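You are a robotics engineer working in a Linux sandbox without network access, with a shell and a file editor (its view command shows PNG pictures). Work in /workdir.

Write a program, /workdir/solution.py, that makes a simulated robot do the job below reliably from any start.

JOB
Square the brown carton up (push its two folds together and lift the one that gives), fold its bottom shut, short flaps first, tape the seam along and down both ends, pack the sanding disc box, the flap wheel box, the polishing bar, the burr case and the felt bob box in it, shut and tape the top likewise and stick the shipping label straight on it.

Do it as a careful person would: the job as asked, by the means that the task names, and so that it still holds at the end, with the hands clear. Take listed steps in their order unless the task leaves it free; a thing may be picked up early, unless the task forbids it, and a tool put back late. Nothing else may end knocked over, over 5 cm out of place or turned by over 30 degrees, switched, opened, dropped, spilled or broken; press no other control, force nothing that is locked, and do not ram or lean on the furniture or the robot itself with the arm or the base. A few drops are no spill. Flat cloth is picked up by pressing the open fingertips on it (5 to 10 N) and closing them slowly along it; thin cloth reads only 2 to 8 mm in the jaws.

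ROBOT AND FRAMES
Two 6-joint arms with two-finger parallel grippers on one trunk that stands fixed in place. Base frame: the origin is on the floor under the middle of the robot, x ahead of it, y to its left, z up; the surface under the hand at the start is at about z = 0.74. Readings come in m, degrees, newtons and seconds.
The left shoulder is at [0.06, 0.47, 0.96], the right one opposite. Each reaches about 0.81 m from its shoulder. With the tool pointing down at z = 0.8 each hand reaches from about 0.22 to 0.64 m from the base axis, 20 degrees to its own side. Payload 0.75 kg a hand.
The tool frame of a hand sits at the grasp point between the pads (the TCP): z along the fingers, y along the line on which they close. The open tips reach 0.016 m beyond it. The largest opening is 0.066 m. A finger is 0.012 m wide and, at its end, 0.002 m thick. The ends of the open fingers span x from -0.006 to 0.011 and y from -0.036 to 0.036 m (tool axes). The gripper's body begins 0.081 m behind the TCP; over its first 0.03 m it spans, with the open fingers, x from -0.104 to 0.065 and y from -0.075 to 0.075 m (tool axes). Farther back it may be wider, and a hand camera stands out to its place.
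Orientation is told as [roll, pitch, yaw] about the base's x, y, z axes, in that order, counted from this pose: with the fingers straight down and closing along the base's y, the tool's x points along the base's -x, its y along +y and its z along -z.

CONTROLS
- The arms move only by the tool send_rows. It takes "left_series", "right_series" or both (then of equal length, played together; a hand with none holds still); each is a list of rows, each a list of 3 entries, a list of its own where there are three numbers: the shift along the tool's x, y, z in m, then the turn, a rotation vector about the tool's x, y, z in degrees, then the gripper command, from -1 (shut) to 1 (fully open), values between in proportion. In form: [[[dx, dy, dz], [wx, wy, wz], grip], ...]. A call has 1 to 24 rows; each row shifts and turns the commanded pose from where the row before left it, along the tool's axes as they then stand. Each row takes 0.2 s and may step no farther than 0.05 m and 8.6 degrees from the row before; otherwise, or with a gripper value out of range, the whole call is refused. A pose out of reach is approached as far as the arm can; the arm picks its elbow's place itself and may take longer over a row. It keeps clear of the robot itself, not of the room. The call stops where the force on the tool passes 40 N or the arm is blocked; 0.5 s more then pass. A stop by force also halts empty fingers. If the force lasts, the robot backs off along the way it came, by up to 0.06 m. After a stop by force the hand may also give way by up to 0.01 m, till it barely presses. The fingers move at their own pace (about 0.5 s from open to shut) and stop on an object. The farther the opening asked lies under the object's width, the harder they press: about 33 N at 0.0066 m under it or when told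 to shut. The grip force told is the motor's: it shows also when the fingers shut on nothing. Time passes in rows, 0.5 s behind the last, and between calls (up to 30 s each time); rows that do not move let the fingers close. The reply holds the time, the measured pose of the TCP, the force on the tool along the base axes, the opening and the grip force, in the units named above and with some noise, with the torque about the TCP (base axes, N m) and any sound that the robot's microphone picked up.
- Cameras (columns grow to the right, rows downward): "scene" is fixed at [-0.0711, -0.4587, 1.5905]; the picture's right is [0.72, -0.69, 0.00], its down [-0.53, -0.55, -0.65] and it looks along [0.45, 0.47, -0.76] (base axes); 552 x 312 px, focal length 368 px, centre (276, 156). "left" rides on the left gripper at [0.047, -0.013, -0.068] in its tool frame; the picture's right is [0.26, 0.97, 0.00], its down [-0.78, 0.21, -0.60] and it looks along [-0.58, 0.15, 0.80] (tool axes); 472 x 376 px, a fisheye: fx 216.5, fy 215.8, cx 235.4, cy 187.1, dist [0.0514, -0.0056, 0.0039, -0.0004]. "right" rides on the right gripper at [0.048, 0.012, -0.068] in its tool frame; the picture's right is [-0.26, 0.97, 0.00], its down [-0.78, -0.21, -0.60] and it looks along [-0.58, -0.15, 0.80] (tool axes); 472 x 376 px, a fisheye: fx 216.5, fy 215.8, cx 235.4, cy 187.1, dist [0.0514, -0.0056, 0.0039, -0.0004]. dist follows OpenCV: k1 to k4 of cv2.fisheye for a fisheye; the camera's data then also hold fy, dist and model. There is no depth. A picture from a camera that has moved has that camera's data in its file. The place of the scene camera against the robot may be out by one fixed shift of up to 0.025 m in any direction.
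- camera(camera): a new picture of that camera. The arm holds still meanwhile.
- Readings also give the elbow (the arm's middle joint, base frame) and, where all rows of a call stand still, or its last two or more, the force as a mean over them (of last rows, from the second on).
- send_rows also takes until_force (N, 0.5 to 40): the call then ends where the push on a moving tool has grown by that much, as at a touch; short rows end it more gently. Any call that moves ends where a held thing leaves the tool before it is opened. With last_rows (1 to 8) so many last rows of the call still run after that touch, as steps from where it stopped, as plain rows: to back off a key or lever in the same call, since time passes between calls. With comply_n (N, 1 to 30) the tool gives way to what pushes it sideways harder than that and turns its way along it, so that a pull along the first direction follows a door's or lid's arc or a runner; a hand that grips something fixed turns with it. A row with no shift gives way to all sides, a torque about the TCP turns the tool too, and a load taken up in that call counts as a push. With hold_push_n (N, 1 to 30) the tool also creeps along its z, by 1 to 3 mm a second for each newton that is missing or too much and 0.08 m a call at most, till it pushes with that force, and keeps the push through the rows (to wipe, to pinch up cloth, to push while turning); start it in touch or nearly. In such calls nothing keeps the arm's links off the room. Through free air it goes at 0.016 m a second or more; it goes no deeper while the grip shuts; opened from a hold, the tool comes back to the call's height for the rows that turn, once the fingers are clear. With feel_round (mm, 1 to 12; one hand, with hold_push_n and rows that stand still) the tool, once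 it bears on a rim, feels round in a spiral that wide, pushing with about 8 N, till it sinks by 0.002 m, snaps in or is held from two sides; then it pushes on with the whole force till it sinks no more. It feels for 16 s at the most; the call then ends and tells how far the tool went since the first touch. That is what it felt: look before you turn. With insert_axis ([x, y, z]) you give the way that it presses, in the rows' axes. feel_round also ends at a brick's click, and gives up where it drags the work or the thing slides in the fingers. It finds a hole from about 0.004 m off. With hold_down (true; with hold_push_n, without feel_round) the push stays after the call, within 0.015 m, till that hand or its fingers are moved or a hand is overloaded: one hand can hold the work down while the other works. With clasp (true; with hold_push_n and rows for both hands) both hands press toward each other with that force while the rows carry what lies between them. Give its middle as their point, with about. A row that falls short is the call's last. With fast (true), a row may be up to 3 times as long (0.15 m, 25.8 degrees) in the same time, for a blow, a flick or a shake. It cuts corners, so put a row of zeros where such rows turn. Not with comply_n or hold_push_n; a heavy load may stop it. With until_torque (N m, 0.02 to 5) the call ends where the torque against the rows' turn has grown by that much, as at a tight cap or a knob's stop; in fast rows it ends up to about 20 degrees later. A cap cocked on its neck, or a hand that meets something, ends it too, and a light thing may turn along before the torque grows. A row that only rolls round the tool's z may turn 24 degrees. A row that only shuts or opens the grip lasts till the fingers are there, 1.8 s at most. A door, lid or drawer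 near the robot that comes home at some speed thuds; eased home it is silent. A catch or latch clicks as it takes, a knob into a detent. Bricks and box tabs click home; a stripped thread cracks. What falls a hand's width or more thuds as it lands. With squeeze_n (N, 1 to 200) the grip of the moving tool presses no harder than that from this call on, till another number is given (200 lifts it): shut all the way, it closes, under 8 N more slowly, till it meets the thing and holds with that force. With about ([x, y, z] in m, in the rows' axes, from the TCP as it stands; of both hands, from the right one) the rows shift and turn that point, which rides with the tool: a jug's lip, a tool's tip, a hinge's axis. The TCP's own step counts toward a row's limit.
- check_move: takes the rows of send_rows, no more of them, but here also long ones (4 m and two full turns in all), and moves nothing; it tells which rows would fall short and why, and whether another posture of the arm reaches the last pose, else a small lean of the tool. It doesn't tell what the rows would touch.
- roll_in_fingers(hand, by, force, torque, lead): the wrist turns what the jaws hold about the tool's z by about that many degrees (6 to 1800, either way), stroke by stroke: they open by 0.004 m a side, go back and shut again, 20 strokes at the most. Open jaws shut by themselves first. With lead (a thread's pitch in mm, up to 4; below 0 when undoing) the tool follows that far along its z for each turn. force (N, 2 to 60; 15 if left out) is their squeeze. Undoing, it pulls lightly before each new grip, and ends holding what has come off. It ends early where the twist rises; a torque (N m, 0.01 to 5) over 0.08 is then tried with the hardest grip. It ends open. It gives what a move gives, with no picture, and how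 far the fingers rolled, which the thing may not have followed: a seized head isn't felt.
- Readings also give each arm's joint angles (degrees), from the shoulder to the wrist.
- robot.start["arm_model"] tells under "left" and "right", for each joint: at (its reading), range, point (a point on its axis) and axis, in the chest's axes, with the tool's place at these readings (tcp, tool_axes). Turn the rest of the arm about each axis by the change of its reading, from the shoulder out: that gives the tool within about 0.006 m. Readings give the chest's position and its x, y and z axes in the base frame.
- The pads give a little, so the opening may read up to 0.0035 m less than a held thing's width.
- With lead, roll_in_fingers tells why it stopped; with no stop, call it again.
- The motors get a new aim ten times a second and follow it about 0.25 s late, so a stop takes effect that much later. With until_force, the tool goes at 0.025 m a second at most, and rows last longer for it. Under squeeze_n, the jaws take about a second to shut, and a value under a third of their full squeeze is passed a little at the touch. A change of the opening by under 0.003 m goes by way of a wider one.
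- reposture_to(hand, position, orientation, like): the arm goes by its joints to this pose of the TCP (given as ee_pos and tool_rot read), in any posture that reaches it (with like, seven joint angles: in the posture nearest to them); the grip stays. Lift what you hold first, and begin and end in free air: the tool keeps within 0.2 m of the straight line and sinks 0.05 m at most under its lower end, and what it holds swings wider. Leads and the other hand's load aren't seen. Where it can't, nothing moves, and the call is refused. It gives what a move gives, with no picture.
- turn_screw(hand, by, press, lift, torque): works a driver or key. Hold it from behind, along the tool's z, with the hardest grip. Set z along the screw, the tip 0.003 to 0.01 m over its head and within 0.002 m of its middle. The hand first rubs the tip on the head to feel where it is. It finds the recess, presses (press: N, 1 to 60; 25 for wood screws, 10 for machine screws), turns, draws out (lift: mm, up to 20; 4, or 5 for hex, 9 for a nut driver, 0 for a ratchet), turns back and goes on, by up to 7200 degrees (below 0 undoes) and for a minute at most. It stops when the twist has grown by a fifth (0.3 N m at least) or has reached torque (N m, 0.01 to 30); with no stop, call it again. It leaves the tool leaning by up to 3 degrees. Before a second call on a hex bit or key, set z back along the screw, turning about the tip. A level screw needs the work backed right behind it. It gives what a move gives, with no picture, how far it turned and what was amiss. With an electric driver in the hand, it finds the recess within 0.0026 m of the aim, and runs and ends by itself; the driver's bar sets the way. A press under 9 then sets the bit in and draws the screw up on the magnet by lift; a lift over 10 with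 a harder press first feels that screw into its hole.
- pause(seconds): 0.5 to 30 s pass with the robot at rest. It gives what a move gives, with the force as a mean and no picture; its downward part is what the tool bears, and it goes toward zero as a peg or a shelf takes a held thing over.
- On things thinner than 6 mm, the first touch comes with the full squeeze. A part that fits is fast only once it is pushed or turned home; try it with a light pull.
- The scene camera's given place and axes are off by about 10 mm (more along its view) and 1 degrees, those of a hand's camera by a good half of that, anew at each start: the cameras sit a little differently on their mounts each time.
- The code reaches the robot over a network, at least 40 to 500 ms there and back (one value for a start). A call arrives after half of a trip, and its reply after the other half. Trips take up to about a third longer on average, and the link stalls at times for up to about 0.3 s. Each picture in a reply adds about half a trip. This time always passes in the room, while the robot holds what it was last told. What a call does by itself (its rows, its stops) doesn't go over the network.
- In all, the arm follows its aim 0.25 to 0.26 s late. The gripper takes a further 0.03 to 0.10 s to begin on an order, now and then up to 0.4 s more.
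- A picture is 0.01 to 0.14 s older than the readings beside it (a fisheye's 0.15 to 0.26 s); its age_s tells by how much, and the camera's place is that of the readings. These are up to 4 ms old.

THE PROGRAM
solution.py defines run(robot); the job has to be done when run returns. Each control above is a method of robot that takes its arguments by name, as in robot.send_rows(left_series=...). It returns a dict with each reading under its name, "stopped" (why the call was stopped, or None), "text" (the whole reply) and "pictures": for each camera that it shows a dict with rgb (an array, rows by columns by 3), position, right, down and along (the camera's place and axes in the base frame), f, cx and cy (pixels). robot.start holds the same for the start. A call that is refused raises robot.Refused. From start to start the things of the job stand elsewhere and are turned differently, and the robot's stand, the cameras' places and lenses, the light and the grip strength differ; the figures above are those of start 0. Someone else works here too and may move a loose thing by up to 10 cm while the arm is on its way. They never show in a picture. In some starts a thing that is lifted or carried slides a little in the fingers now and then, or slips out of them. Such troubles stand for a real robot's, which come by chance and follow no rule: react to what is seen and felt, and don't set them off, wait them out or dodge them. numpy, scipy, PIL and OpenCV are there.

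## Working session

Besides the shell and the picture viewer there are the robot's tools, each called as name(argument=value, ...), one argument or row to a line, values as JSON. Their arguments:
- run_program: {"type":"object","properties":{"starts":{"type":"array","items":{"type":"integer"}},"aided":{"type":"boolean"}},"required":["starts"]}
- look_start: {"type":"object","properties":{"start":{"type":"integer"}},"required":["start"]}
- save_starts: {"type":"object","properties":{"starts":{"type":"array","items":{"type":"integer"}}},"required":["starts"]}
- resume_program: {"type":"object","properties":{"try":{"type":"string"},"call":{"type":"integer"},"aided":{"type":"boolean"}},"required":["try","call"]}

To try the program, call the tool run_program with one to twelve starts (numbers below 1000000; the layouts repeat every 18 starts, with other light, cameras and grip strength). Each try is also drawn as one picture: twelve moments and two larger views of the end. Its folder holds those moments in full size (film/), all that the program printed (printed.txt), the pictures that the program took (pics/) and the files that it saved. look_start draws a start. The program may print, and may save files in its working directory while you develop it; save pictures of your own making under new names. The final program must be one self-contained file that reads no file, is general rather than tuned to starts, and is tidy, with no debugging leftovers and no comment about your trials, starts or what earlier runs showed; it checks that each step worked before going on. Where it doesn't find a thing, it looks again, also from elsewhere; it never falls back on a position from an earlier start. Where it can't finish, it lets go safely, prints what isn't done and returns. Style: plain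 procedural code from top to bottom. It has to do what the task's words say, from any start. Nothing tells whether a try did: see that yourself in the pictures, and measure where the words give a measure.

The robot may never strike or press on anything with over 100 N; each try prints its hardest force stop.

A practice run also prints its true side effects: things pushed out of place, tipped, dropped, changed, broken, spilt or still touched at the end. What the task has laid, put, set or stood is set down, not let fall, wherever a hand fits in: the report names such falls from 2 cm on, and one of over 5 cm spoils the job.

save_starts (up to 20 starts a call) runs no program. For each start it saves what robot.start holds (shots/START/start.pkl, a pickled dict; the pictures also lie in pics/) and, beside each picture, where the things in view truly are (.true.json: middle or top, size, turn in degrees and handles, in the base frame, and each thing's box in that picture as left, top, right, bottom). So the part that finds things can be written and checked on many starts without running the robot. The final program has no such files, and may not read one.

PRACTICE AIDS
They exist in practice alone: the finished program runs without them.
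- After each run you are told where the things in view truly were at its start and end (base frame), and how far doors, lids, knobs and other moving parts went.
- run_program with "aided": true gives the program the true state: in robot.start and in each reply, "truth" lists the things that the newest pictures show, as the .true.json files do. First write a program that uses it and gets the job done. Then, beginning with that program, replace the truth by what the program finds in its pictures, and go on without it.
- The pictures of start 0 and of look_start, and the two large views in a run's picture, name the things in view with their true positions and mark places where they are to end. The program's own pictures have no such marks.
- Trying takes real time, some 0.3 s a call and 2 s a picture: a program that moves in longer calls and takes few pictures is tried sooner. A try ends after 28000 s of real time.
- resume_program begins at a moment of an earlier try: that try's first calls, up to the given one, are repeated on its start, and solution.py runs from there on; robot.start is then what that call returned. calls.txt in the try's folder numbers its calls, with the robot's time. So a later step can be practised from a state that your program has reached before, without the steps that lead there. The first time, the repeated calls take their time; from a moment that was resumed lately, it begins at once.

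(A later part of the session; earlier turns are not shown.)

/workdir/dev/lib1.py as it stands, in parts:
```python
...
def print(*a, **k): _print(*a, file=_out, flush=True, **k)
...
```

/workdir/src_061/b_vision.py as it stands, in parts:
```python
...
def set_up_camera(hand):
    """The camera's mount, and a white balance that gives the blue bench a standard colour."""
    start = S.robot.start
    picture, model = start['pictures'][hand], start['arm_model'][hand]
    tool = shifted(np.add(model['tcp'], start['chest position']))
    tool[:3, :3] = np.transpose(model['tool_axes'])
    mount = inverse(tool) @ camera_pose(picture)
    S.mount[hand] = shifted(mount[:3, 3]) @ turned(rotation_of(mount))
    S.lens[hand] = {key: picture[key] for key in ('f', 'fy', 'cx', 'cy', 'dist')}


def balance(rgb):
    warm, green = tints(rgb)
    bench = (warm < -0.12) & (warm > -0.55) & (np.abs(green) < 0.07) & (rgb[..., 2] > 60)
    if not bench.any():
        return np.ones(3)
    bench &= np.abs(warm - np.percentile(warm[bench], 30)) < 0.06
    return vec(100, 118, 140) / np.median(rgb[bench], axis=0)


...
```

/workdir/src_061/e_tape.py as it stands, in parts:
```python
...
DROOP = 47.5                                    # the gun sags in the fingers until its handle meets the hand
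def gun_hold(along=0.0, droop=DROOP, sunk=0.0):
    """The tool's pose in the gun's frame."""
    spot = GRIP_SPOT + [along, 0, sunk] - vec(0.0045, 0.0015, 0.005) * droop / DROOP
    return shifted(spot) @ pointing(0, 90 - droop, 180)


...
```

```bash
cd /workdir && cat src/e_tape.py src/f_pack.py
```

```text
# ---------------------------------------------------------------- taping

ROLLER = vec(0.105, -0.061, 0)                  # in the gun's frame, whose origin is the middle of the roll
GRIP_SPOT = vec(-0.087, -0.0275, -0.006)
LEANS = (0, 13, 26, 38)                         # of the hand that takes it
TWISTS = (0, -8, 8, -16, 16)                    # of the jaws against the handle, where the wrist cannot turn square to it
DROOP = 47.5                                    # the gun sags in the fingers until its handle meets the hand


def gun_hold(along=0.0, droop=DROOP, sunk=0.0):
    """The tool's pose in the gun's frame."""
    spot = GRIP_SPOT + [along, 0, sunk] - vec(0.0045, 0.0015, 0.005) * droop / DROOP
    return shifted(spot) @ pointing(0, 90 - droop, 180)


def gun_load(hold):
    rim = [vec(0.053 * cos(a), 0.053 * sin(a), z) for a in range(0, 360, 45) for z in (-0.029, 0.026)]
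    points = np.vstack([rim, ROLLER + grid([0.01], [-0.012, 0.012], [-0.03, 0.026]), grid([-0.19], [-0.027], [-0.017, 0.014])])
    return load_of(apply(inverse(hold), points), 4.5, apply(inverse(hold), vec(-0.015, -0.01, 0)), apply(inverse(hold), ROLLER))


def taping(hold, force=8):
    """The roller runs up the +x end, along the seam and down the other end, while the left hand keeps the flaps down.

    On top the gun stays upright, as it would twist in the fingers if it pressed aslant. Pushed along its length, it
    gives way sideways, so it is cocked and set a little to the other side.
    """
    def gun(x, z, lead, along=0.0, down=0.0):
        cocked, y = (np.interp(lead, [-8, 0, 10, 50], values) for values in ([3, 2, 2, 4], [0.006, 0.012, 0.012, 0.018]))
        pose = shifted(x, y, z) @ turned(EX, 90) @ turned(UP, lead - 90) @ turned(EY, cocked)
        return act(pose @ shifted(-ROLLER) @ hold, 0, vec(along, 0, -down))

    def astride(x, z, down=0):
        return touch(vec(x, 0, LID + z), pointing(-25, 65), OPEN, -down * UP, x=0.0085)

    def aside(x, y, z, down=0):
        return touch(vec(x, y, LID + z), pointing(-90, 35), 0.04, -down * UP, x=0.0085)

    end, top = HALF_LENGTH + BOARD + 0.012, LID + 0.012
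    over = [beat(left=astride(-0.07, 0.08), right=gun(end + 0.03, 0.035, -2)),
            beat(0.01, left=astride(-0.07, 0.06), right=gun(end + 0.015, 0.012, -6)),
            beat(0.006, left=astride(-0.07, 0, 8)), beat(0.005, left=astride(-0.07, 0, 12), right=gun(end, 0.01, -6, -2)),
            beat(rows=4, right=gun(end, 0.012, -8, -7.5)), beat(0.005, right=gun(end, 0.046, -8, -7.5)),
            beat(0.005, right=gun(0.088, top + 0.01, -2)), beat(rows=5, right=gun(0.088, top - 0.002, 5, down=7)),
            beat(0.005, right=gun(0.04, top - 0.002, 9, down=7)),
            beat(0.005, left=astride(-0.07, 0.02)), beat(left=astride(-0.11, 0.03)), beat(left=aside(-0.08, 0.07, 0.04)),
            beat(0.02, left=aside(-0.03, 0.058, 0.02)), beat(0.005, left=aside(-0.03, 0.058, -0.002, 12)),
            beat(0.005, right=gun(-0.102, top - 0.002, 10, down=7)), beat(rows=5, right=gun(-0.114, top + 0.002, 20)),
            beat(0.012, right=gun(-end - 0.006, top - 0.004, 50))]
    down_end = [beat(0.008, right=gun(-end - 0.005, 0.035, 62)), beat(rows=6, right=gun(-end, 0.035, 62, force)),
                beat(0.004, right=gun(-end, 0.002, 62, force)), beat(rows=5, right=gun(-end - 0.005, 0.002, 60))]
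    leaving = [beat(0.01, right=gun(-end - 0.025, 0.02, 40)), beat(0.02, right=gun(-end - 0.05, 0.11, 10)),
               beat(0.006, left=aside(-0.03, 0.058, 0.015)), beat(left=aside(-0.03, 0.11, 0.06))]
    return over, down_end, leaving


def gun_lifting(place, lean, twist):
    """Comes down on the handle. The gun first rises on its roller, and so turns in the fingers until it has sagged all the way."""
    def over(step, angle, z, opening=0.0):
        pose = place @ shifted(0.192 * (1 - cos(angle)), 0, 0.192 * sin(angle) + z) @ gun_hold(0, lean)
        return beat(step, right=act(pose, opening))

    place = place @ shifted(GRIP_SPOT) @ turned(UP, twist) @ shifted(-GRIP_SPOT)
    return [over(0.02, 0, 0.11, OPEN), over(0.015, 0, 0.045, 0.05), over(0.01, 0, 0, 0.05),
            *(over(0.009, angle, 0) for angle in np.linspace(0, DROOP - lean, 5)),
            *(over(0.012, DROOP - lean, z) for z in (0.015, 0.055))]


def gun_hanging(place, turn):
    """Comes down on the very end of the handle, and raises the gun on its roller until it hangs from the fingers."""
    def over(step, x, z, opening=0.0):
        return beat(step, right=act(place @ shifted(x, 0, z) @ gun_hold(-0.068, 240 * x) @ turned(UP, turn), opening))

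    return [over(0.02, 0, 0.11, OPEN), over(0.015, 0, 0.045, 0.05), over(0.01, 0, 0, 0.05),
            *(over(0.01, 0.27 * (1 - cos(angle)), 0.27 * sin(angle)) for angle in range(6, 80, 12)),
            over(0.01, 0.19, 0.295), over(0.01, 0.02, 0.31)]


def gun_plan(place):
    cost, script = easiest(partial(gun_lifting, place), [LEANS, TWISTS], [0.005, 0.06], blocks_but(GUN.name))
    if cost > 2.5 * UNFIT:
        raise Trouble('there is no room for the hand at the tape gun')
    return SimpleNamespace(reaching=script[:3], lifting=script[3:])


def right_gun():
    """Picks up a gun that has fallen the wrong way up, and lays it in its place."""
    raising, laying = gun_hanging(S.pose[GUN.name] @ shifted(0, -0.055, 0) @ turned(EX, 180), 0), gun_hanging(S.gun_home, 180)
    carry_out(raising[:3], raising[3:])
    grip('right', GUN, 0.02, 14)
    take_up('right', GUN, load_of(weight=3))
    perform(raising[3:])
    carry_out(laying[:2:-1])
    let_go('right', 0.05)
    note_place(GUN, S.gun_home)
    perform(laying[:1])


def gun_job():
    """The carton has to leave room for the hand that fetches the gun."""
    blocks, lifting = blocks_but('carton', GUN.name), partial(gun_lifting, S.pose[GUN.name])
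    ways = [trace(easiest(lifting, [[lean], TWISTS], [0, 0.06], blocks)[1][1:-2]) for lean in LEANS]
    hull = moved(inverse(level_frame(S.box)), [carton_hull(S.box)])
    return lambda station: [strain(traces, blocks + moved(station, hull)) for traces in ways]


def put_gun_back():
    """Sets the roller down first and lets the gun turn in a light grip until it lies, which takes it a little forward."""
    if not S.gun_out:
        return
    if not S.load['right'].weight:
        take_gun()
    plan = gun_plan(S.gun_home @ shifted(-0.006, 0, 0))
    carry_out(plan.lifting[:-3:-1])
    set_jaws('right', 0, squeeze_n=12)
    perform(plan.lifting[-3::-1])
    let_go('right', 0.05)
    note_place(GUN, S.gun_home)
    S.gun_out = False
    perform(plan.reaching[1::-1])


def take_gun(*jobs):
    if GUN.name not in S.blocks:
        see_carton()
    if find(GUN, 'right')[2, 2] < 0:
        right_gun()
        find(GUN, 'right')
    shift_carton(gun_job(), *jobs)
    plan = reach_for(GUN, 'right', lambda: gun_plan(S.pose[GUN.name]))
    grip('right', GUN, 0.02, 16)
    if S.gun_home is None:
        S.gun_home = S.pose[GUN.name]
    S.gun_out = True
    take_up('right', GUN, load_of(weight=2))
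    perform(plan.lifting[:4])
    S.load['right'] = gun_load(gun_hold())
    perform(plan.lifting[4:])
    set_jaws('right', 0, squeeze_n=200)


def see_gun_hold():
    """How the gun sits in the hand: it may have slid along its handle, and tilted about the handle's end."""
    def slip(x):
        return shifted(x[0] - 0.19, x[1], 0) @ turned(EY, x[2]) @ shifted(0.19, 0, 0)

    def lack(x):
        return 3 * np.square(x / spread).sum() - sum(support(moved(gun @ slip(x), it.shape), [proof]) for it, proof in proofs)

    view, gun, spread = take_view('right'), measured('right') @ inverse(gun_hold()), vec(0.004, 0.002, 1.5)
    proofs = [(it, evidence(it, view, apply(gun, vec(0, 0.025, 0.026)), 0.045, 3000)) for it in (GUN, HANDLE_AND_HUB)]
    along, _, tilt = best_figures(lack, ZERO, -spread * [7, 3, 5], spread * [9, 3, 10], 20)[0] - [0.004, 0, 0.9]
    if abs(along) > 0.018 or not -4 < tilt < 7:
        raise Trouble('the tape gun does not sit in the hand as it should')
    return inverse(slip([0.7 * along, 0, tilt])) @ gun_hold()


def stroke(*figures):
    return [set_at(level_frame(S.box), part) for part in taping(*figures)]


def ready_gun():
    if S.load['right'].weight:
        put_gun_back()
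    take_gun(job(sum(taping(gun_hold()), []), right=gun_load(gun_hold())))
    go_to_start(sum(stroke(gun_hold()), []))
    return see_gun_hold()


def tape_far_end(hold):
    """The gun gives in the fingers, so the push is raised until the wrist feels it."""
    for force in (8, 9.5, 11):
        near, pressing, *rolling = stroke(hold, force)[1]
        perform([pressing] if S.push['right'].any() else [near, pressing])
        if (measured('right') @ inverse(hold))[:3, 2] @ S.last['right_ft_torque'] < -0.88:
            break
    perform(rolling)


def lay_tape():
    try:
        hold, S.rips = insist(ready_gun, tries=4), 0
        over, down_end, leaving = stroke(hold)
        work(over, changed(S.box, UPPER, 90), down_end + leaving)
        if S.rips > 5:
            tape_far_end(hold)
        perform(leaving)
    except Trouble:
        back_off()
    rest('left')
    insist(put_gun_back)


def is_taped():
    """Whether both long flaps lie flat, with tape all along the seam and down both ends."""
    if S.box[LONG].min() < 78:
        return False
    spots = [(vec(x, 0, LID), UP) for x in np.linspace(-0.09, 0.09, 7)]
    spots += [(vec(side * (HALF_LENGTH + BOARD), 0, z), side * EX) for side in (-1, 1) for z in (0.018, 0.032)]
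    views = S.views
    for turn in (60, 75, 35, None):
        spots = [spot for spot in spots if max(tape_contrast(view, *spot) for view in views) < 0.12]
        if not spots or turn is None:
            return not spots
        spot = spots[-1][0]
        hand = HANDS[int(spot[0] > 0)]
        views = look(apply(level_frame(S.box), spot), [hand], 42, 0.22, turn - 60 * (hand == 'left'))


def tape_seam():
    work_until(is_taped, lay_tape, tries=5)


def tape_contrast(view, spot, normal):
    """How much more orange the carton is on both sides of the seam at this spot than farther out."""
    T = level_frame(S.box)
    across = vec(sin(S.box[SHEAR]), cos(S.box[SHEAR]), 0)
    pixels = project(view, apply(T, spot + vec(-0.009, 0.009, -0.056, -0.046, 0.046, 0.056)[:, None] * across))
    on_card = np.isin(sample(view.kind, pixels), [CARD, ORANGE])
    if not on_card[:2].all() or on_card.sum() < 4 or unit(apply(inverse(T), view.pose[:3, 3]) - spot) @ normal < 0.15:
        return 0
    warm = tints(np.stack([sample(view.rgb[..., c], pixels[on_card], 1) for c in range(3)], -1))[0]
    return warm[:2].min() - np.median(warm[2:])


# ---------------------------------------------------------------- packing

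def grasp_of(it, crosswise, pitch, along):
    """A way to hold an item: its size as it lies in the fingers, and the tool's pose in its frame."""
    size = it.size[[1, 0, 2]] if crosswise else it.size
    pads = shifted(along, 0, size[2] / 2 - min(0.009, size[2] - 0.016))
    return SimpleNamespace(turn=90 * crosswise, size=size, pads=pads,
                           hold=pads @ pointing(0, 90 - pitch) @ shifted(-0.0025, 0, -0.007))


def picking(it, hand, grasp, turn, roll):
    """Comes down on an item. Under a rolled hand, the item tips to the fingers as they shut."""
    T = S.pose[it.name] @ turned(UP, grasp.turn + turn) @ grasp.pads @ turned(EX, roll) @ inverse(grasp.pads) @ grasp.hold
    wide = min(OPEN, grasp.size[1] + 0.018)
    T = shifted(0, 0, max(0, TABLE + 0.002 - apply(T, grid([0.0025], [-wide / 2, wide / 2], [TIP]))[:, 2].min())) @ T
    back = unit(S.pose[it.name][:3, :3] @ turned(UP, grasp.turn + turn)[:3, :3] @ -grasp.hold[:3, 2] - T[:3, 2])
    return [beat(step, **{hand: act(shifted(back * way) @ T, opening)})
            for way, opening, step in ((0.08, OPEN, 0.03), (0.04, wide, 0.012), (0, wide, 0.008))]


def placing(slot, hand, grasp, turn, roll, tilt):
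    """Sets an item down on its inner edge, with the hand leaning toward the carton's middle."""
    carton, edge = level_frame(S.box), grasp.size / 2 * [np.sign(tilt), -np.sign(slot[1]), -1]
    T = (carton @ shifted(slot + edge) @ turned(EX, np.sign(slot[1]) * roll) @ turned(EY, tilt) @ shifted(-edge)
         @ turned(UP, turn) @ grasp.hold)
    inward, loose = carton[:3, :3] @ (slot * [-0.1, -0.15, 0]), grasp.size[1] + 0.007
    ways = [(inward + 0.19 * UP, 0, 0), (inward + 0.055 * UP, 0, 0.018), (0.04 * UP, 0, 0.007), (ZERO, 0, 0.005),
            (inward + 0.03 * UP, loose, 0.005), (inward + 0.17 * UP, loose, 0.025)]
    return [beat(step, **{hand: act(shifted(way) @ T, opening)}) for way, opening, step in ways]


def hand_for(it):
    return 'left' if S.pose[it.name][1, 3] > 0 else 'right'


def slot_of(it, mirror):
    """Where the item's middle goes in the carton: on the floor, unless another item has come to lie there."""
    foot = apply(level_frame(S.box), np.r_[it.slot * mirror, FLOOR + 0.011] + grid(*[np.linspace(-0.5, 0.5, 7)] * 2, [0]) * it.size)
    under = [2 * S.blocks[name][0][1][2] for name in S.packed if gaps(foot[None], 0, S.blocks[name]).min() < -0.009]
    return np.r_[it.slot * mirror, FLOOR + max(under, default=0) + it.size[2] / 2]


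def packing_plan(it, slot):
    """The best grasp on an item, with scripts to pick it up and to set it in its slot."""
    hand, around = hand_for(it), blocks_but(it.name)
    walls = [(T @ shifted(0, 0.02, 0), half + [0, 0.02, 0]) for k, (T, half) in enumerate(carton_blocks(S.box)) if k % 3 < 2]
    within = walls + [b for name in S.packed for b in S.blocks[name]]
    plan = SimpleNamespace(cost=np.inf)
    for along, crosswise, pitch in itertools.product((0, -0.011, 0.011), range(1 + (it.size[0] < 0.058)), range(-32, 41, 8)):
        grasp = grasp_of(it, crosswise, pitch, along)
        cost, pick = easiest(partial(picking, it, hand, grasp), [(0, 180), (0, -9, 9, -18, 18)], [0, 0.1], around)
        cost += 30 * abs(along) + 30 * grasp.size[1]
        if cost < plan.cost:
            more, place = easiest(partial(placing, slot, hand, grasp), [(0, 180), (15, 21), (0, -12, 12)], [0, 0.02, 0.06], within)
            if cost + more < plan.cost:
                plan = SimpleNamespace(cost=cost + more, grasp=grasp, reaching=pick, placing=place)
    plan.lifting = [beat(0.008, **{hand: act(shifted(0, 0, z) @ plan.reaching[-1].acts[hand].pose)}) for z in (0, 0.02, 0.07)]
    return plan


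def in_carton(it, hand, slot):
    """Looks into the carton, and notes the item as packed if it lies there."""
    carton = level_frame(S.box)
    rest(OTHER[hand])
    view, = look(apply(carton, slot * [0.5, 0.5, 0]), [hand], 80, 0.27)
    others = [kind for kind in range(HIDDEN) if kind not in (*it.colours, DARK, WHITE)]
    origin, directions, votes = evidence(thing(it.name, it.colours, others), view, carton[:3, 3], 0.15, 8000)
    walls = [b for k, b in enumerate(carton_blocks(S.box)) if k % 3 < 2]
    free = depths(walls, origin, directions) > (TABLE + 0.045 - origin[2]) / directions[:, 2]
    proofs = [(origin, directions[free], votes[free])]
    x, lack = best_figures(lambda y: -support(moved(carton @ placed(*y, slot[2]), it.shape), proofs),
                           slot * [1, 1, 0], [-0.095, -0.06, -90], [0.095, 0.06, 90], 25)
    if lack > -25:
        return False
    note_place(it, carton @ placed(*x, slot[2]))
    S.packed.append(it.name)
    return True


def packing_jobs():
    """Each hand has to reach into the carton, and its spread flaps have to leave room for the hands at the items."""
    def room(station):
        spread = [(station, vec(HALF_LENGTH + 0.01, HALF_WIDTH + 0.05, 0.1) + 0.02)]
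        return [sum(tightness(gaps(corners[None], 0, spread)[0] / 0.03) - 0.07 for corners in items)]

    items = [corners_of(S.blocks[it.name]) for it in ITEMS if it.name not in S.packed]
    return [room, *(job([beat(**{hand: touch(vec(0, 0, z), pointing(90 + 90 * SIDE[hand], 90))}) for z in (-0.03, 0.15)])
                    for hand in HANDS)]


def pack_item(it, slot):
    if it.name not in S.blocks:
        see_carton()
        if in_carton(it, hand_for(it), slot):
            return
        find(it, hand_for(it))
    shift_carton(*packing_jobs())
    hand = hand_for(it)
    rest(OTHER[hand])
    plan = reach_for(it, hand, lambda: packing_plan(it, slot))
    grip(hand, it, plan.grasp.size[1], 20)
    take_up(hand, it, load_of(apply(inverse(plan.grasp.hold), CORNERS * plan.grasp.size / 2), 1))
    try:
        perform(plan.lifting[1:])
        carry_out(plan.placing[:4])
    except Trouble:
        back_off()
        if S.load[hand].weight:
            carry_out(plan.lifting[::-1])
            let_go(hand, OPEN)
            note_place(it, S.pose[it.name])
        raise
    let_go(hand, plan.grasp.size[1] + 0.007)
    perform(plan.placing[4:])
    if not in_carton(it, hand, slot):
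        raise Trouble('the %s is not in the carton' % it.name)


def pack():
    mirror = min(CORNERS[::2, :2], key=lambda signs: sum(packing_plan(it, slot_of(it, signs)).cost for it in ITEMS))
    for it in ITEMS:
        insist(pack_item, it, slot_of(it, mirror), tries=5)
        see_carton()
    for it in ITEMS:
        del S.blocks[it.name]
```

```bash
cd /workdir && cat src/g_label.py; cat dev/harness.py
```

```text
# ---------------------------------------------------------------- the label

LABEL_PLACE = shifted(0, HALF_WIDTH / 2, LID)
LOOSE_LABEL = thing('label', [WHITE, GREY], [BENCH, CARD, ORANGE], shading=0.3)


def pinch(style, x, z, opening=0.0):
    """The left hand on the label's free end, moved by x and z in the label's frame."""
    skew, pitch, roll = style
    return touch(vec(x - 0.032, 0, z), pointing(skew, pitch, math.copysign(90, roll)), opening)


def peeling(style):
    return [beat(left=pinch(style, -0.05, 0.03, 0.026)), beat(0.01, left=pinch(style, -0.028, 0, 0.026)),
            beat(0.006, left=pinch(style, 0, 0, 0.026)), beat(rows=5, left=pinch(style, 0, 0)),
            beat(0.004, left=pinch(style, -0.014, 0.01)), beat(0.005, left=pinch(style, -0.034, 0.03)),
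            beat(0.01, left=pinch(style, -0.06, 0.09))]


def sticking(style, slip=np.eye(4)):
    """The right hand pins the label down while the left lets go, and then dabs it on all along."""
    def finger(x, z, force=0):
        return touch(vec(x, 0, z), pointing(107, 55), 0, -force * UP, x=0.0085)

    def held(x, z, opening=0.0):
        return act(shifted(x, 0, z) @ inverse(slip) @ pinch(style, 0, 0).pose, opening)

    script = [beat(left=held(0.008, 0.07), right=finger(0.06, 0.09)), beat(0.01, left=held(0.008, 0.045)),
              beat(0.005, left=held(0, 0.009), right=finger(0.025, 0.04)), beat(0.006, right=finger(0.025, 0)),
              beat(rows=3, right=finger(0.025, -0.001, 6)), beat(rows=4, left=held(0, 0.011, 0.01)),
              beat(0.004, left=held(-0.03, 0.011, 0.01)), beat(left=held(-0.08, 0.07, 0.01))]
    for x in (0.025, 0.039, 0.012, 0, -0.013, -0.026, -0.039):
        script += [beat(0.015, right=finger(x, 0.012)), beat(0.005, right=finger(x, -0.001)),
                   beat(rows=3, right=finger(x, -0.001, 7)), beat(0.005, right=finger(x, 0.012))]
    return script + [beat(right=finger(0, 0.07))]


def label_near(T, views):
    """Where the label lies in the frame T."""
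    def shape(x):
        return moved(T @ placed(*x[:4]) @ turned(EY, x[4]), LABEL.shape)

    proofs, span = [evidence(LOOSE_LABEL, view, T[:3, 3], 0.09, 2500) for view in views], vec(0.03, 0.03, 40, 0, 0)
    x, _ = best_figures(lambda y: -support(shape(y), proofs), np.zeros(5), -span, span, 20)
    x = fit_edges(LOOSE_LABEL, shape, x, x, vec(0.005, 0.005, 5, 0.003, 2), views, (5, 3, 2))
    share, length = agreement(LOOSE_LABEL, shape(x), views)
    if share < 0.7 or length < 0.1:
        raise Trouble('the label is not where it should be')
    return placed(*x[:3], 0)


def pinched_label(style):
    """Where the label should be in the left hand: it leaves the fingers in the plane of their pads."""
    tilt = turned(vec(-sin(style[0]), cos(style[0]), 0), style[1] + 7)
    return measured('left') @ inverse(pinch(style, 0, 0).pose) @ shifted(-0.032, 0, 0) @ tilt @ shifted(0.032, 0, 0)


def fetch_label(place):
    """Peels the label off its feeder. Returns the script that sticks it on, for how it is seen to lie in the fingers."""
    def cost(x):
        return (strain(trace(peeling(x)), blocks_but(LABEL.name), source)
                + strain(trace(sticking(x)[:8]), blocks_but('carton'), place) + abs(x[0]) / 25 + abs(x[1] - 22) / 15)

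    rest('right')
    source = find(LABEL, 'left')
    style, _ = best_figures(cost, [0, 22, 1], [-30, 20, -1], [30, 36, 1], 12)
    carry_out(set_at(source, peeling(style)))
    go_to_start(set_at(place, sticking(style)))
    for elevation, turn in ((62, 0), (50, 30), (70, -30)):
        views = look(place[:3, 3] + 0.06 * UP, ['right'], elevation, 0.2, turn)
        with suppress(Trouble):
            return set_at(place, sticking(style, label_near(pinched_label(style), views)))
    raise Trouble('the label is not in the fingers')


def stick_label():
    place = level_frame(S.box) @ LABEL_PLACE
    carry_out(insist(fetch_label, place))
    rest('left')
    for turn in (0, 30, -30):
        with suppress(Trouble):
            if abs(yaw_of(label_near(place, look(place[:3, 3], ['right'], 70, 0.22, turn)))) < 5:
                return
    raise Trouble('the label is not seen to lie straight on the carton')


# ---------------------------------------------------------------- the job

def square_up():
    S.drags = 0
    work_until(lambda: abs(S.box[SHEAR]) < 15, open_carton, tries=8)


def is_top_up():
    """Standing, the carton has the same outline either way up, so the tape has to tell."""
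    if S.box[ROLL]:
        return False
    top = TABLE + LID + LONG_HINGE + LONG_FLAP - level_frame(S.box)[2, 3]
    taped = np.median([max(tape_contrast(view, vec(x, 0, top), UP) for view in S.views) for x in np.linspace(-0.08, 0.08, 5)]) > 0.1
    if taped != (S.box[UPPER].mean() > 45):
        believe(tipped(tipped(S.box)))
    return not taped


def turn_over():
    jobs = [folding_job(SPREADING), folding_job(SHORT_FOLDING), *packing_jobs()]
    work_until(is_top_up, lambda: move_carton(tipped(S.box), jobs if S.box[ROLL] else []), tries=6)


def set_down(hand):
    """Lowers what the hand still holds until it rests on something, and lets go."""
    with suppress(Trouble):
        perform([beat(0.005, **{hand: act(shifted(0, 0, TABLE + 0.02 - meant(hand)[2, 3]) @ meant(hand))})], until_force=10)
    let_go(hand, OPEN)


STEPS = [('finding the things', survey),
         ('squaring the carton up', square_up),
         ('turning it bottom up', lambda: tip_carton(folding_job(SHORT_FOLDING), folding_job(long_foldings()))),
         ('folding the short bottom flaps', fold_short_flaps),
         ('folding the long bottom flaps', fold_long_flaps),
         ('taping the bottom', tape_seam),
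         ('turning it top up', turn_over),
         ('spreading the top flaps', spread_long_flaps),
         ('packing the five things', pack),
         ('folding the short top flaps', fold_short_flaps),
         ('folding the long top flaps', fold_long_flaps),
         ('taping the top', tape_seam),
         ('sticking the label on', stick_label),
         ('putting the tape gun back', lambda: insist(put_gun_back))]


def finish():
    for hand in HANDS:
        if S.load[hand].weight:
            set_down(hand)
            back_off()
    rest(*HANDS)


def run(robot):
    begin(robot)
    for k, (_, step) in enumerate(STEPS):
        try:
            step()
        except (Trouble, robot.Refused) as trouble:
            print('Stopped, as %s. Not done: %s.' % (trouble, ', '.join(name for name, _ in STEPS[k:])))
            break
    with suppress(Trouble, robot.Refused):
        insist(finish)


# ================= dev harness
import pickle, base64, zlib, time, traceback
np.set_printoptions(precision=3, suppress=True, linewidth=220)
LOG, TRUTH, OUTF, N = [], {}, [], [CALL0]
def say(*a):
    if not OUTF: OUTF.append(open('out.txt', 'w'))
    OUTF[0].write('%d t%d ' % (N[0], S.last.get('t', 0)) + ' '.join(map(str, a)) + '\n'); OUTF[0].flush()
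class Tap:
    def __init__(s, robot): s.r = robot; s.start = robot.start; s.Refused = robot.Refused
    def __getattr__(s, name):
        def call(**k):
            r = getattr(s.r, name)(**k); N[0] += 1
            d = {a: b for a, b in r.items() if a not in ('pictures', 'text')}
            d['pictures'] = {c: {a: b for a, b in p.items() if a != 'rgb'} for c, p in r.get('pictures', {}).items()}
            TRUTH.update({t['name']: dict(t, call=N[0]) for t in r.get('truth', [])})
            who = [f.name for f in traceback.extract_stack()]
            LOG.append((name, dict({a: dict(getattr(S, a)) for a in ('q', 'aim', 'way', 'bias', 'push', 'opening')}, call=N[0], who=who[who.index('run'):]), d))
            if r.get('stopped') or 'out of reach' in r.get('text', ''): say('STOP', r.get('stopped'), r['text'][:160].replace('\n', ' '))
            if r.get('heard'): say('heard', r['heard'])
            return r
        return call
def true_box():
    T = {n[13:]: t for n, t in TRUTH.items() if n.startswith('brown carton')}
    if '' not in T or 'back wall' not in T: return ''
    old = lambda t: '?' * (t['call'] < N[0] - 2)
    c = (np.array(T['']['centre']) + T['back wall']['centre']) / 2
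    ax = max((t for n, t in T.items() if n.endswith('flap') and n[0] in 'fb'), key=lambda t: t['call'])['axis']
    w = max((T[n] for n in T if n.endswith('wall')), key=lambda t: t['call'])
    s = '(%.1f %.1f %.0f)%s yaw %.1f tilt %s wall %s%s' % (*(c * 1000), old(T['']) or old(T['back wall']), wrap(atan(ax[1], ax[0]) + 70, 180) - 70, T[''].get('tilt'), 180 - w['now'] if 'back' in w['name'] else w['now'], old(w))
    for end in ('bottom', 'top'):
        s += ' ' + end[0] + '[' + ' '.join('%d%s' % (T[n]['now'], old(T[n])) if n in T else '-' for n in ['%s %s flap' % (k, end) for k in ('right', 'left', 'back', 'front')]) + ']'
    return s
def show_box(b): return '(%.1f %.1f) yaw %.1f wall %.0f up%s low%s roll %d' % (b[0] * 1000, b[1] * 1000, b[2], 90 - b[3], b[UPPER].round().astype(int), b[LOWER].round().astype(int), b[ROLL])
def save_state():
    d = {k: v for k, v in vars(S).items() if k not in ('robot', 'views')}; d['last'] = {k: v for k, v in S.last.items() if k != 'pictures'}
    open('state_%d.pkl' % N[0], 'wb').write(zlib.compress(pickle.dumps(d)))
def caller(): return [f.name for f in traceback.extract_stack() if f.name not in ('work', 'carry_out', 'insist', 'caller', 'wrapped', '<lambda>', 'after_perform', 'perform')][-1]
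def after(name, hook):
    f = globals()[name]
    def wrapped(*a, **k):
        t = time.process_time(); r = f(*a, **k); S.cpu = time.process_time() - t; hook(r, *a); return r
    globals()[name] = wrapped
def snap(*cams):
    for c in cams or ['scene']: S.robot.camera(camera=c)
def hands_text(hands): return ' '.join('%s err%s F%s w%.1f' % (h[0], ((measured(h) - meant(h))[:3, 3] * 1000).round().astype(int), np.round(S.last[h + '_ft_force']).astype(int), S.last[h + '_grip_width'] * 1000) for h in hands)
def gun_text():
    g = TRUTH.get('red tape gun')
    if not g or g['call'] < N[0] or not S.load['right'].weight > 2: return ''
    M = shifted(getattr(S, 'common', ZERO)) @ measured('right'); G = M @ inverse(gun_hold()); d = unit(np.subtract(g['centre'], g['handles'][0]))
    z = unit(G[:3, 2] - d * (G[:3, 2] @ d)); x = turned(z, -10.2)[:3, :3] @ d; y = np.cross(z, x); roller = g['centre'] + .1405 * x - .0505 * y
    B = inverse(shifted(getattr(S, 'common', ZERO)) @ level_frame(S.box)); xb, zb, xg = B[:3, :3] @ x, B[:3, :3] @ z, G[:3, :3].T @ x
    A = shifted(getattr(S, 'common', ZERO)) @ tool_pose(S.aim['right'] + S.errors['right'][:6], S.base['right']) @ inverse(gun_hold())
    mm = lambda p: (p * 1000).round().astype(int)
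    return 'roller%s meas%s aim%s lead %.0f tilt %d droop%+.1f pry%+.1f c%s M%s' % (mm(apply(B, roller)), mm(apply(B @ G, ROLLER)), mm(apply(B @ A, ROLLER)), atan(xb[0], -xb[2]), 90 - g.get('tilt', 0),
        atan(-xg[2], xg[0]), atan(xg[1], xg[0]), mm(apply(inverse(G), np.array(g['centre'])) - [-.0355, -.0105, 0]), (G[:3, :3].T @ S.last['right_ft_torque']).round(1))
def after_perform(r, script, *a):
    say('  ', caller(), hands_text(sorted({h for b in script for h in b.acts})), '|', true_box() if len(script) > 1 else '', gun_text())
    if len(script) > 2 and S.step in SNAP: snap()
def after_note(r, it, pose):
    t = TRUTH.get(it.name)
    if t:
        P = placed(*t['centre'][:2], t['yaw'] + 90 * (it is LABEL), t['centre'][2]) @ shifted(vec(.0355, .0105, 0) * (it is GUN))
    say('   place', it.name, pose[:3, 3], round(yaw_of(pose)), *(['err', ((pose - P)[:3, 3] * 1000).round(1), round(wrap(yaw_of(pose) - yaw_of(P), 90), 1), 'tilt', t.get('tilt')] if t else []))
after('perform', after_perform); after('note_place', after_note)
def note_common():
    T = [TRUTH.get(n) for n in ('brown carton', 'brown carton back wall')]
    if all(t and t['call'] > N[0] - 3 for t in T) and abs(S.box[SHEAR]) < 20: S.common = np.r_[((np.array(T[0]['centre']) + T[1]['centre']) / 2)[:2] - S.box[:2], 0]
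after('see_carton', lambda r, *a: (note_common(), say(' SEEN', show_box(S.box), 'cpu %.0f' % S.cpu), TRUTH and say(' TRUE', true_box()), save_state()))
after('calibrate', lambda r: say(' errors', *[S.errors[h][:6].round(1) for h in HANDS], 'bias', *[S.bias[h].round(2) for h in HANDS], '\n SEEN', show_box(S.box), '\n TRUE', true_box()))
after('see_gun_hold', lambda r: say('   hold', ((r - gun_hold())[:3, 3] * 1000).round(), round(atan(r[0, 2], -r[2, 2]) - DROOP, 1), 'est', (1000 * apply(inverse(level_frame(S.box)) @ measured('right') @ inverse(r), ROLLER)).round(), gun_text()))
after('is_top_up', lambda r: say(' TOPUP', r))
after('label_near', lambda r, *a: say('   label', (r[:2, 3] * 1000).round(), round(yaw_of(r), 1), TRUTH.get('shipping label')))
after('is_taped', lambda r: say(' TAPED', r))
after('agreement', lambda r, it, *a: it is CARTON and S.step and say('   agreement %.2f %.2f' % r))
_trouble_init = Trouble.__init__
def _noted(self, *a): _trouble_init(self, *a); say('TROUBLE', *a, [f.name for f in traceback.extract_stack() if f.name != 'wrapped'][-6:-1])
Trouble.__init__ = _noted
def run(robot):
    if RESUME:
        S.gun_out = False; vars(S).update(pickle.loads(zlib.decompress(base64.b64decode(RESUME)))); S.robot = Tap(robot)
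    else:
        S.step = 0; S.last = robot.start; begin(Tap(robot)); S.packed = []
    result = 'ok'
    try:
        if 'experiment' in globals(): experiment()
        else:
            for S.step in range(S.step if FIRST is None else FIRST, min(LAST + 1, len(STEPS))):
                save_state(); say('STEP', S.step, STEPS[S.step][0]); STEPS[S.step][1]()
            S.step += 1; save_state()
            if LAST >= len(STEPS): finish()
    except Trouble as e: result = 'FAILED in %d: %s' % (S.step, e)
    except Exception: result = 'CRASH in %d' % S.step; say(traceback.format_exc()[-1200:])
    say('END', result, 'cpu', round(time.process_time())); print(result)
    pickle.dump(LOG, open('log.pkl', 'wb'))
```

```bash
cd /workdir && cat rep.py | head -30 && python - <<'E'
import re,glob
def sub(f,a,b):
    s=open(f).read(); assert s.count(a)==1,(f,a,s.count(a)); open(f,'w').write(s.replace(a,b))
sub('src/b_vision.py','''"""The camera's mount, and a white balance that gives the blue bench a standard colour."""''','''"""Notes the lens of a hand's camera and where it sits on the tool."""''')
sub('src/b_vision.py','''def balance(rgb):
''','''def balance(rgb):
    """A white balance that gives the blue bench a standard colour."""
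''')
sub('src/e_tape.py','def gun_hold(along=0.0, droop=DROOP, sunk=0.0):','def gun_hold(along=0.0, droop=DROOP):')
sub('src/e_tape.py','[along, 0, sunk]','[along, 0, 0]')
E
./mk.py final; python -m pyflakes solution.py 2>&1 | head; python - <<'E'
import ast,re,collections
s=open('/workdir/solution.py').read(); t=ast.parse(s)
names=collections.Counter(n.id for n in ast.walk(t) if isinstance(n,ast.Name) and isinstance(n.ctx,ast.Load))
defs=[n.name for n in ast.walk(t) if isinstance(n,ast.FunctionDef)]+[n.id for n in ast.walk(t) if isinstance(n,ast.Name) and isinstance(n.ctx,ast.Store)]
print('unused',sorted({d for d in defs if not names[d]}))
for f in ast.walk(t):
    if isinstance(f,ast.FunctionDef):
        used={n.id for n in ast.walk(f) if isinstance(n,ast.Name) and isinstance(n.ctx,ast.Load)}
        for a in f.args.args:
            if a.arg not in used: print('unused arg',f.name,a.arg)
        for n in ast.walk(f):
            if isinstance(n,ast.Name) and isinstance(n.ctx,ast.Store) and n.id not in used and n.id!='_': print('unused local',f.name,n.id)
import builtins
known=set(defs)|set(dir(builtins))|{a.arg for f in ast.walk(t) if isinstance(f,(ast.FunctionDef,ast.Lambda)) for a in f.args.args+f.args.kwonlyargs+[x for x in (f.args.vararg,f.args.kwarg) if x]}|{(a.asname or a.name) for n in ast.walk(t) if isinstance(n,(ast.Import,ast.ImportFrom)) for a in n.names}|{'Trouble'}
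print('undefined',set(names)-known)
at=collections.defaultdict(set)
for n in ast.walk(t):
    if isinstance(n,ast.Attribute) and isinstance(n.value,ast.Name) and n.value.id=='S': at[n.attr].add(type(n.ctx).__name__)
print({k:v for k,v in at.items() if len(v)<2})
print(max(map(len,s.splitlines())))
print([l for l in s.splitlines() if re.search(r'truth|open\(|print|start \d|trial',l)])
E
```

```text
import re
def _p(f): return '/workdir/src/%s.py'%f if '/' not in f else f
def rep(f,*pairs):
    p=_p(f); s=open(p).read()
    for a,b in zip(pairs[::2],pairs[1::2]):
        if s.count(a)==1: s=s.replace(a,b)
        else: print('NOT REPLACED',f,s.count(a),a[:80])
    open(p,'w').write(s)
def fun(f,new,after=None):
    """replace top-level function(s) by name; new ones go behind the one before (or behind `after`)"""
    p=_p(f); s=open(p).read(); find=lambda name: re.search(r'^def %s\(.*?(?=\n\n\n|\n?\Z)'%name,s,re.S|re.M)
    last=find(after).end() if after else None
    for part in re.split(r'\n\n\n(?=def )',new.strip('\n')):
        m=find(re.match(r'def (\w+)',part).group(1))
        if m: s=s[:m.start()]+part+s[m.end():]; last=m.start()+len(part)
        else:
            last=len(s.rstrip('\n')) if last is None else last; s=s[:last]+'\n\n\n'+part+s[last:]; last+=3+len(part)
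    open(p,'w').write(s)
def drop(f,*names):
    p=_p(f); s=open(p).read()
    for name in names: s=re.sub(r'\n\n\ndef %s\(.*?(?=\n\n\n|\n?\Z)'%name,'',s,flags=re.S)
    open(p,'w').write(s)
2028 lines
python3.13: No module named pyflakes
unused ['_']
undefined {'trouble'}
{}
139
['def go_open(poses):', '    go_open({hand: REST[hand] for hand in hands})', '    for printed in (BLUE, WHITE):', '        kind[cv2.morphologyEx((kind == printed).astype(np.uint8), cv2.MORPH_CLOSE, np.ones((9, 9))) > 0] = printed', '        go_open({hand: shifted(0.34, -y * SIDE[hand], 1.0) @ pointing(0, 90) for hand in HANDS})', '    go_open({hand: goals[hand] for hand in hands})', "            print('Stopped, as %s. Not done: %s.' % (trouble, ', '.join(name for name, _ in STEPS[k:])))"]
```

run_program(
  starts=[72,73,74,75,76,77,78,79,80,81,82,83],
  aided=false,
)

```text
start 72: the program ran to its end; ended at 1560 s after 486 calls; force stops 0; side effects: none; picture: runs/062_start72/film.png
truly, at the start (base frame, m): brown carton middle [0.416, 0.069, 0.742], turned -78.0 degrees; sanding disc box middle [0.366, 0.286, 0.759], turned 85.0 degrees; brown carton inside top [0.375, 0.06, 0.818], turned -78.0 degrees; flap wheel box middle [0.613, 0.481, 0.758], turned -36.0 degrees; polishing bar middle [0.442, 0.352, 0.753], turned -75.0 degrees; burr case middle [0.423, -0.353, 0.751], turned 5.0 degrees; felt bob box middle [0.446, -0.47, 0.757], turned 173.0 degrees; shipping label middle [0.572, 0.32, 0.815], turned -109.0 degrees; brown carton back bottom flap middle [0.363, -0.096, 0.751], turned to 0.0 degrees (shut 90.0, open 0.0); label feeder middle [0.608, 0.308, 0.777], turned -109.0 degrees; brown carton left top flap middle [0.49, 0.12, 0.748], turned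 to 0.0 degrees (shut 90.0, open 0.0); brown carton left wall middle [0.409, 0.103, 0.748], turned to 2.0 degrees (shut 90.0, open 0.0); brown carton front bottom flap middle [0.332, 0.051, 0.742], turned to 0.0 degrees (shut 90.0, open 0.0); brown carton left bottom flap middle [0.328, 0.086, 0.748], turned to 0.0 degrees (shut 90.0, open 0.0); brown carton back wall middle [0.448, -0.078, 0.751], turned to 178.0 degrees (shut 90.0, open 0.0); brown carton front top flap middle [0.501, 0.087, 0.742], turned to 0.0 degrees (shut 90.0, open 0.0)
truly, at the end (base frame, m): brown carton middle [0.457, 0.007, 0.79], turned -36.0 degrees; shipping label middle [0.434, -0.024, 0.84], turned -126.0 degrees; label feeder middle [0.608, 0.308, 0.777], turned -109.0 degrees; brown carton back wall middle [0.368, -0.119, 0.79], turned to 90.2 degrees (shut 90.0, open 0.0); brown carton back top flap middle [0.39, -0.087, 0.838], turned to 90.1 degrees (shut 90.0, open 0.0); brown carton right top flap middle [0.473, -0.099, 0.834], turned to 90.0 degrees (shut 90.0, open 0.0); red tape gun middle [0.591, -0.243, 0.769], turned -17.0 degrees; brown carton right wall middle [0.504, -0.121, 0.79], turned to 89.8 degrees (shut 90.0, open 0.0); brown carton back bottom flap middle [0.39, -0.087, 0.742], turned to 90.0 degrees (shut 90.0, open 0.0)
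truly, parts that move: brown carton back bottom flap turns from 90 (shut) to 0 (open) degrees: 0 at the start, 0 to 90.3 on the way, 90 at the end; brown carton left top flap turns from 90 (shut) to 0 (open) degrees: 0 at the start, 0 to 131 on the way, 90 at the end; brown carton left wall turns from 90 (shut) to 0 (open) degrees: 2 at the start, 2 to 135 on the way, 89.8 at the end; brown carton front bottom flap turns from 90 (shut) to 0 (open) degrees: 0 at the start, 0 to 90.4 on the way, 90 at the end; brown carton left bottom flap turns from 90 (shut) to 0 (open) degrees: 0 at the start, 0 to 133.6 on the way, 89.7 at the end; brown carton back wall turns from 90 (shut) to 0 (open) degrees: 178 at the start, 45 to 178 on the way, 90.2 at the end; brown carton front top flap turns from 90 (shut) to 0 (open) degrees: 0 at the start, -79.9 to 90.3 on the way, 90.3 at the end; brown carton back top flap turns from 90 (shut) to 0 (open) degrees: 0 at the start, -79.6 to 90.3 on the way, 90.1 at the end

start 73: the program ran to its end; ended at 2192 s after 573 calls; force stops 0; side effects: none; picture: runs/062_start73/film.png
truly, at the start (base frame, m): sanding disc box middle [0.361, 0.27, 0.759], turned -67.0 degrees; brown carton inside top [0.453, 0.1, 0.818], turned -90.0 degrees; flap wheel box middle [0.415, 0.456, 0.758], turned -9.0 degrees; polishing bar middle [0.519, 0.421, 0.753], turned -100.0 degrees; burr case middle [0.491, -0.42, 0.751], turned -97.0 degrees; felt bob box middle [0.598, -0.393, 0.757], turned -30.0 degrees; shipping label middle [0.623, 0.345, 0.815], turned -90.0 degrees; brown carton back bottom flap middle [0.409, -0.05, 0.751], turned to 0.0 degrees (shut 90.0, open 0.0); brown carton back wall middle [0.495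, -0.05, 0.751], turned to 178.0 degrees (shut 90.0, open 0.0); brown carton left bottom flap middle [0.413, 0.135, 0.748], turned to 0.0 degrees (shut 90.0, open 0.0); brown carton front bottom flap middle [0.409, 0.1, 0.742], turned to 0.0 degrees (shut 90.0, open 0.0); brown carton left wall middle [0.495, 0.135, 0.748], turned to 2.0 degrees (shut 90.0, open 0.0); brown carton back top flap middle [0.581, -0.05, 0.751], turned to 0.0 degrees (shut 90.0, open 0.0); red tape gun middle [0.513, -0.265, 0.769], turned 0.0 degrees; brown carton left top flap middle [0.577, 0.135, 0.748], turned to 0.0 degrees (shut 90.0, open 0.0); brown carton front top flap middle [0.581, 0.1, 0.742], turned to 0.0 degrees (shut 90.0, open 0.0)
truly, at the end (base frame, m): shipping label middle [0.414, -0.021, 0.84], turned -125.0 degrees; red tape gun middle [0.515, -0.267, 0.769], turned -1.0 degrees; brown carton back wall middle [0.35, -0.117, 0.79], turned to 90.3 degrees (shut 90.0, open 0.0); brown carton back top flap middle [0.372, -0.086, 0.838], turned to 90.1 degrees (shut 90.0, open 0.0); brown carton right wall middle [0.486, -0.117, 0.79], turned to 89.7 degrees (shut 90.0, open 0.0); label feeder middle [0.661, 0.345, 0.777], turned -90.0 degrees
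truly, parts that move: brown carton back bottom flap turns from 90 (shut) to 0 (open) degrees: 0 at the start, 0 to 90.4 on the way, 90 at the end; brown carton back wall turns from 90 (shut) to 0 (open) degrees: 178 at the start, 45 to 178 on the way, 90.3 at the end; brown carton left bottom flap turns from 90 (shut) to 0 (open) degrees: 0 at the start, 0 to 133.5 on the way, 89.7 at the end; brown carton front bottom flap turns from 90 (shut) to 0 (open) degrees: 0 at the start, 0 to 90.4 on the way, 90 at the end; brown carton left wall turns from 90 (shut) to 0 (open) degrees: 2 at the start, 2 to 135 on the way, 89.7 at the end; brown carton back top flap turns from 90 (shut) to 0 (open) degrees: 0 at the start, -76.8 to 90.3 on the way, 90.1 at the end; brown carton left top flap turns from 90 (shut) to 0 (open) degrees: 0 at the start, 0 to 131.1 on the way, 90 at the end; brown carton front top flap turns from 90 (shut) to 0 (open) degrees: 0 at the start, -76.3 to 90.3 on the way, 90.3 at the end

start 74: the program ran to its end; ended at 1967 s after 523 calls; force stops 0; side effects: none; picture: runs/062_start74/film.png
truly, at the start (base frame, m): brown carton middle [0.495, 0.1, 0.742], turned -90.0 degrees; sanding disc box middle [0.699, 0.207, 0.759], turned -122.0 degrees; brown carton inside top [0.453, 0.1, 0.818], turned -90.0 degrees; flap wheel box middle [0.505, 0.411, 0.758], turned -146.0 degrees; polishing bar middle [0.509, 0.304, 0.753], turned -40.0 degrees; burr case middle [0.384, -0.454, 0.751], turned 40.0 degrees; felt bob box middle [0.563, -0.44, 0.757], turned -24.0 degrees; shipping label middle [0.623, 0.345, 0.815], turned -90.0 degrees; brown carton back bottom flap middle [0.409, -0.05, 0.751], turned to 0.0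 degrees (shut 90.0, open 0.0); brown carton back wall middle [0.495, -0.05, 0.751], turned to 178.0 degrees (shut 90.0, open 0.0); brown carton front bottom flap middle [0.409, 0.1, 0.742], turned to 0.0 degrees (shut 90.0, open 0.0); brown carton left bottom flap middle [0.413, 0.135, 0.748], turned to 0.0 degrees (shut 90.0, open 0.0); brown carton back top flap middle [0.581, -0.05, 0.751], turned to 0.0 degrees (shut 90.0, open 0.0); brown carton left wall middle [0.495, 0.135, 0.748], turned to 2.0 degrees (shut 90.0, open 0.0); red tape gun middle [0.513, -0.265, 0.769], turned 0.0 degrees; label feeder middle [0.661, 0.345, 0.777], turned -90.0 degrees
truly, at the end (base frame, m): shipping label middle [0.422, -0.038, 0.84], turned -127.0 degrees; red tape gun middle [0.519, -0.266, 0.769], turned -1.0 degrees; brown carton back wall middle [0.355, -0.133, 0.79], turned to 90.3 degrees (shut 90.0, open 0.0); brown carton back top flap middle [0.378, -0.102, 0.838], turned to 90.1 degrees (shut 90.0, open 0.0); brown carton right top flap middle [0.46, -0.116, 0.834], turned to 90.0 degrees (shut 90.0, open 0.0); brown carton right wall middle [0.49, -0.139, 0.79], turned to 89.7 degrees (shut 90.0, open 0.0); label feeder middle [0.661, 0.345, 0.777], turned -90.0 degrees; brown carton back bottom flap middle [0.378, -0.102, 0.742], turned to 90.0 degrees (shut 90.0, open 0.0)
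truly, parts that move: brown carton back bottom flap turns from 90 (shut) to 0 (open) degrees: 0 at the start, 0 to 90.3 on the way, 90 at the end; brown carton back wall turns from 90 (shut) to 0 (open) degrees: 178 at the start, 45 to 178 on the way, 90.3 at the end; brown carton front bottom flap turns from 90 (shut) to 0 (open) degrees: 0 at the start, 0 to 90.3 on the way, 90 at the end; brown carton left bottom flap turns from 90 (shut) to 0 (open) degrees: 0 at the start, 0 to 133.9 on the way, 89.7 at the end; brown carton back top flap turns from 90 (shut) to 0 (open) degrees: 0 at the start, -77.5 to 90.3 on the way, 90.1 at the end; brown carton left wall turns from 90 (shut) to 0 (open) degrees: 2 at the start, 2 to 135 on the way, 89.7 at the end; brown carton left top flap turns from 90 (shut) to 0 (open) degrees: 0 at the start, 0 to 131.1 on the way, 90 at the end; brown carton front top flap turns from 90 (shut) to 0 (open) degrees: 0 at the start, -79.9 to 90.3 on the way, 90.3 at the end

start 75: the program ran to its end; ended at 1799 s after 551 calls; force stops 0; side effects: none; picture: runs/062_start75/film.png
truly, at the start (base frame, m): brown carton middle [0.316, 0.054, 0.742], turned -73.0 degrees; sanding disc box middle [0.608, 0.221, 0.759], turned 14.0 degrees; brown carton inside top [0.276, 0.042, 0.818], turned -73.0 degrees; flap wheel box middle [0.385, 0.429, 0.758], turned 79.0 degrees; polishing bar middle [0.412, 0.289, 0.753], turned -106.0 degrees; burr case middle [0.431, -0.4, 0.751], turned -46.0 degrees; felt bob box middle [0.302, -0.423, 0.757], turned 90.0 degrees; shipping label middle [0.552, 0.386, 0.815], turned -120.0 degrees; brown carton left top flap middle [0.385, 0.112, 0.748], turned to 0.0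 degrees (shut 90.0, open 0.0); brown carton left wall middle [0.306, 0.088, 0.748], turned to 2.0 degrees (shut 90.0, open 0.0); brown carton front top flap middle [0.399, 0.08, 0.742], turned to 0.0 degrees (shut 90.0, open 0.0); brown carton back bottom flap middle [0.278, -0.114, 0.751], turned to 0.0 degrees (shut 90.0, open 0.0); label feeder middle [0.585, 0.367, 0.777], turned -120.0 degrees; brown carton left bottom flap middle [0.227, 0.064, 0.748], turned to 0.0 degrees (shut 90.0, open 0.0); brown carton back wall middle [0.36, -0.089, 0.751], turned to 178.0 degrees (shut 90.0, open 0.0); brown carton front bottom flap middle [0.234, 0.029, 0.742], turned to 0.0 degrees (shut 90.0, open 0.0)
truly, at the end (base frame, m): brown carton middle [0.446, 0.02, 0.79], turned -33.0 degrees; shipping label middle [0.423, -0.016, 0.84], turned -124.0 degrees; label feeder middle [0.585, 0.367, 0.777], turned -120.0 degrees; red tape gun middle [0.477, -0.227, 0.769], turned 10.0 degrees; brown carton back wall middle [0.362, -0.109, 0.79], turned to 90.2 degrees (shut 90.0, open 0.0); brown carton back top flap middle [0.383, -0.077, 0.838], turned to 90.1 degrees (shut 90.0, open 0.0); brown carton right wall middle [0.498, -0.105, 0.79], turned to 89.8 degrees (shut 90.0, open 0.0)
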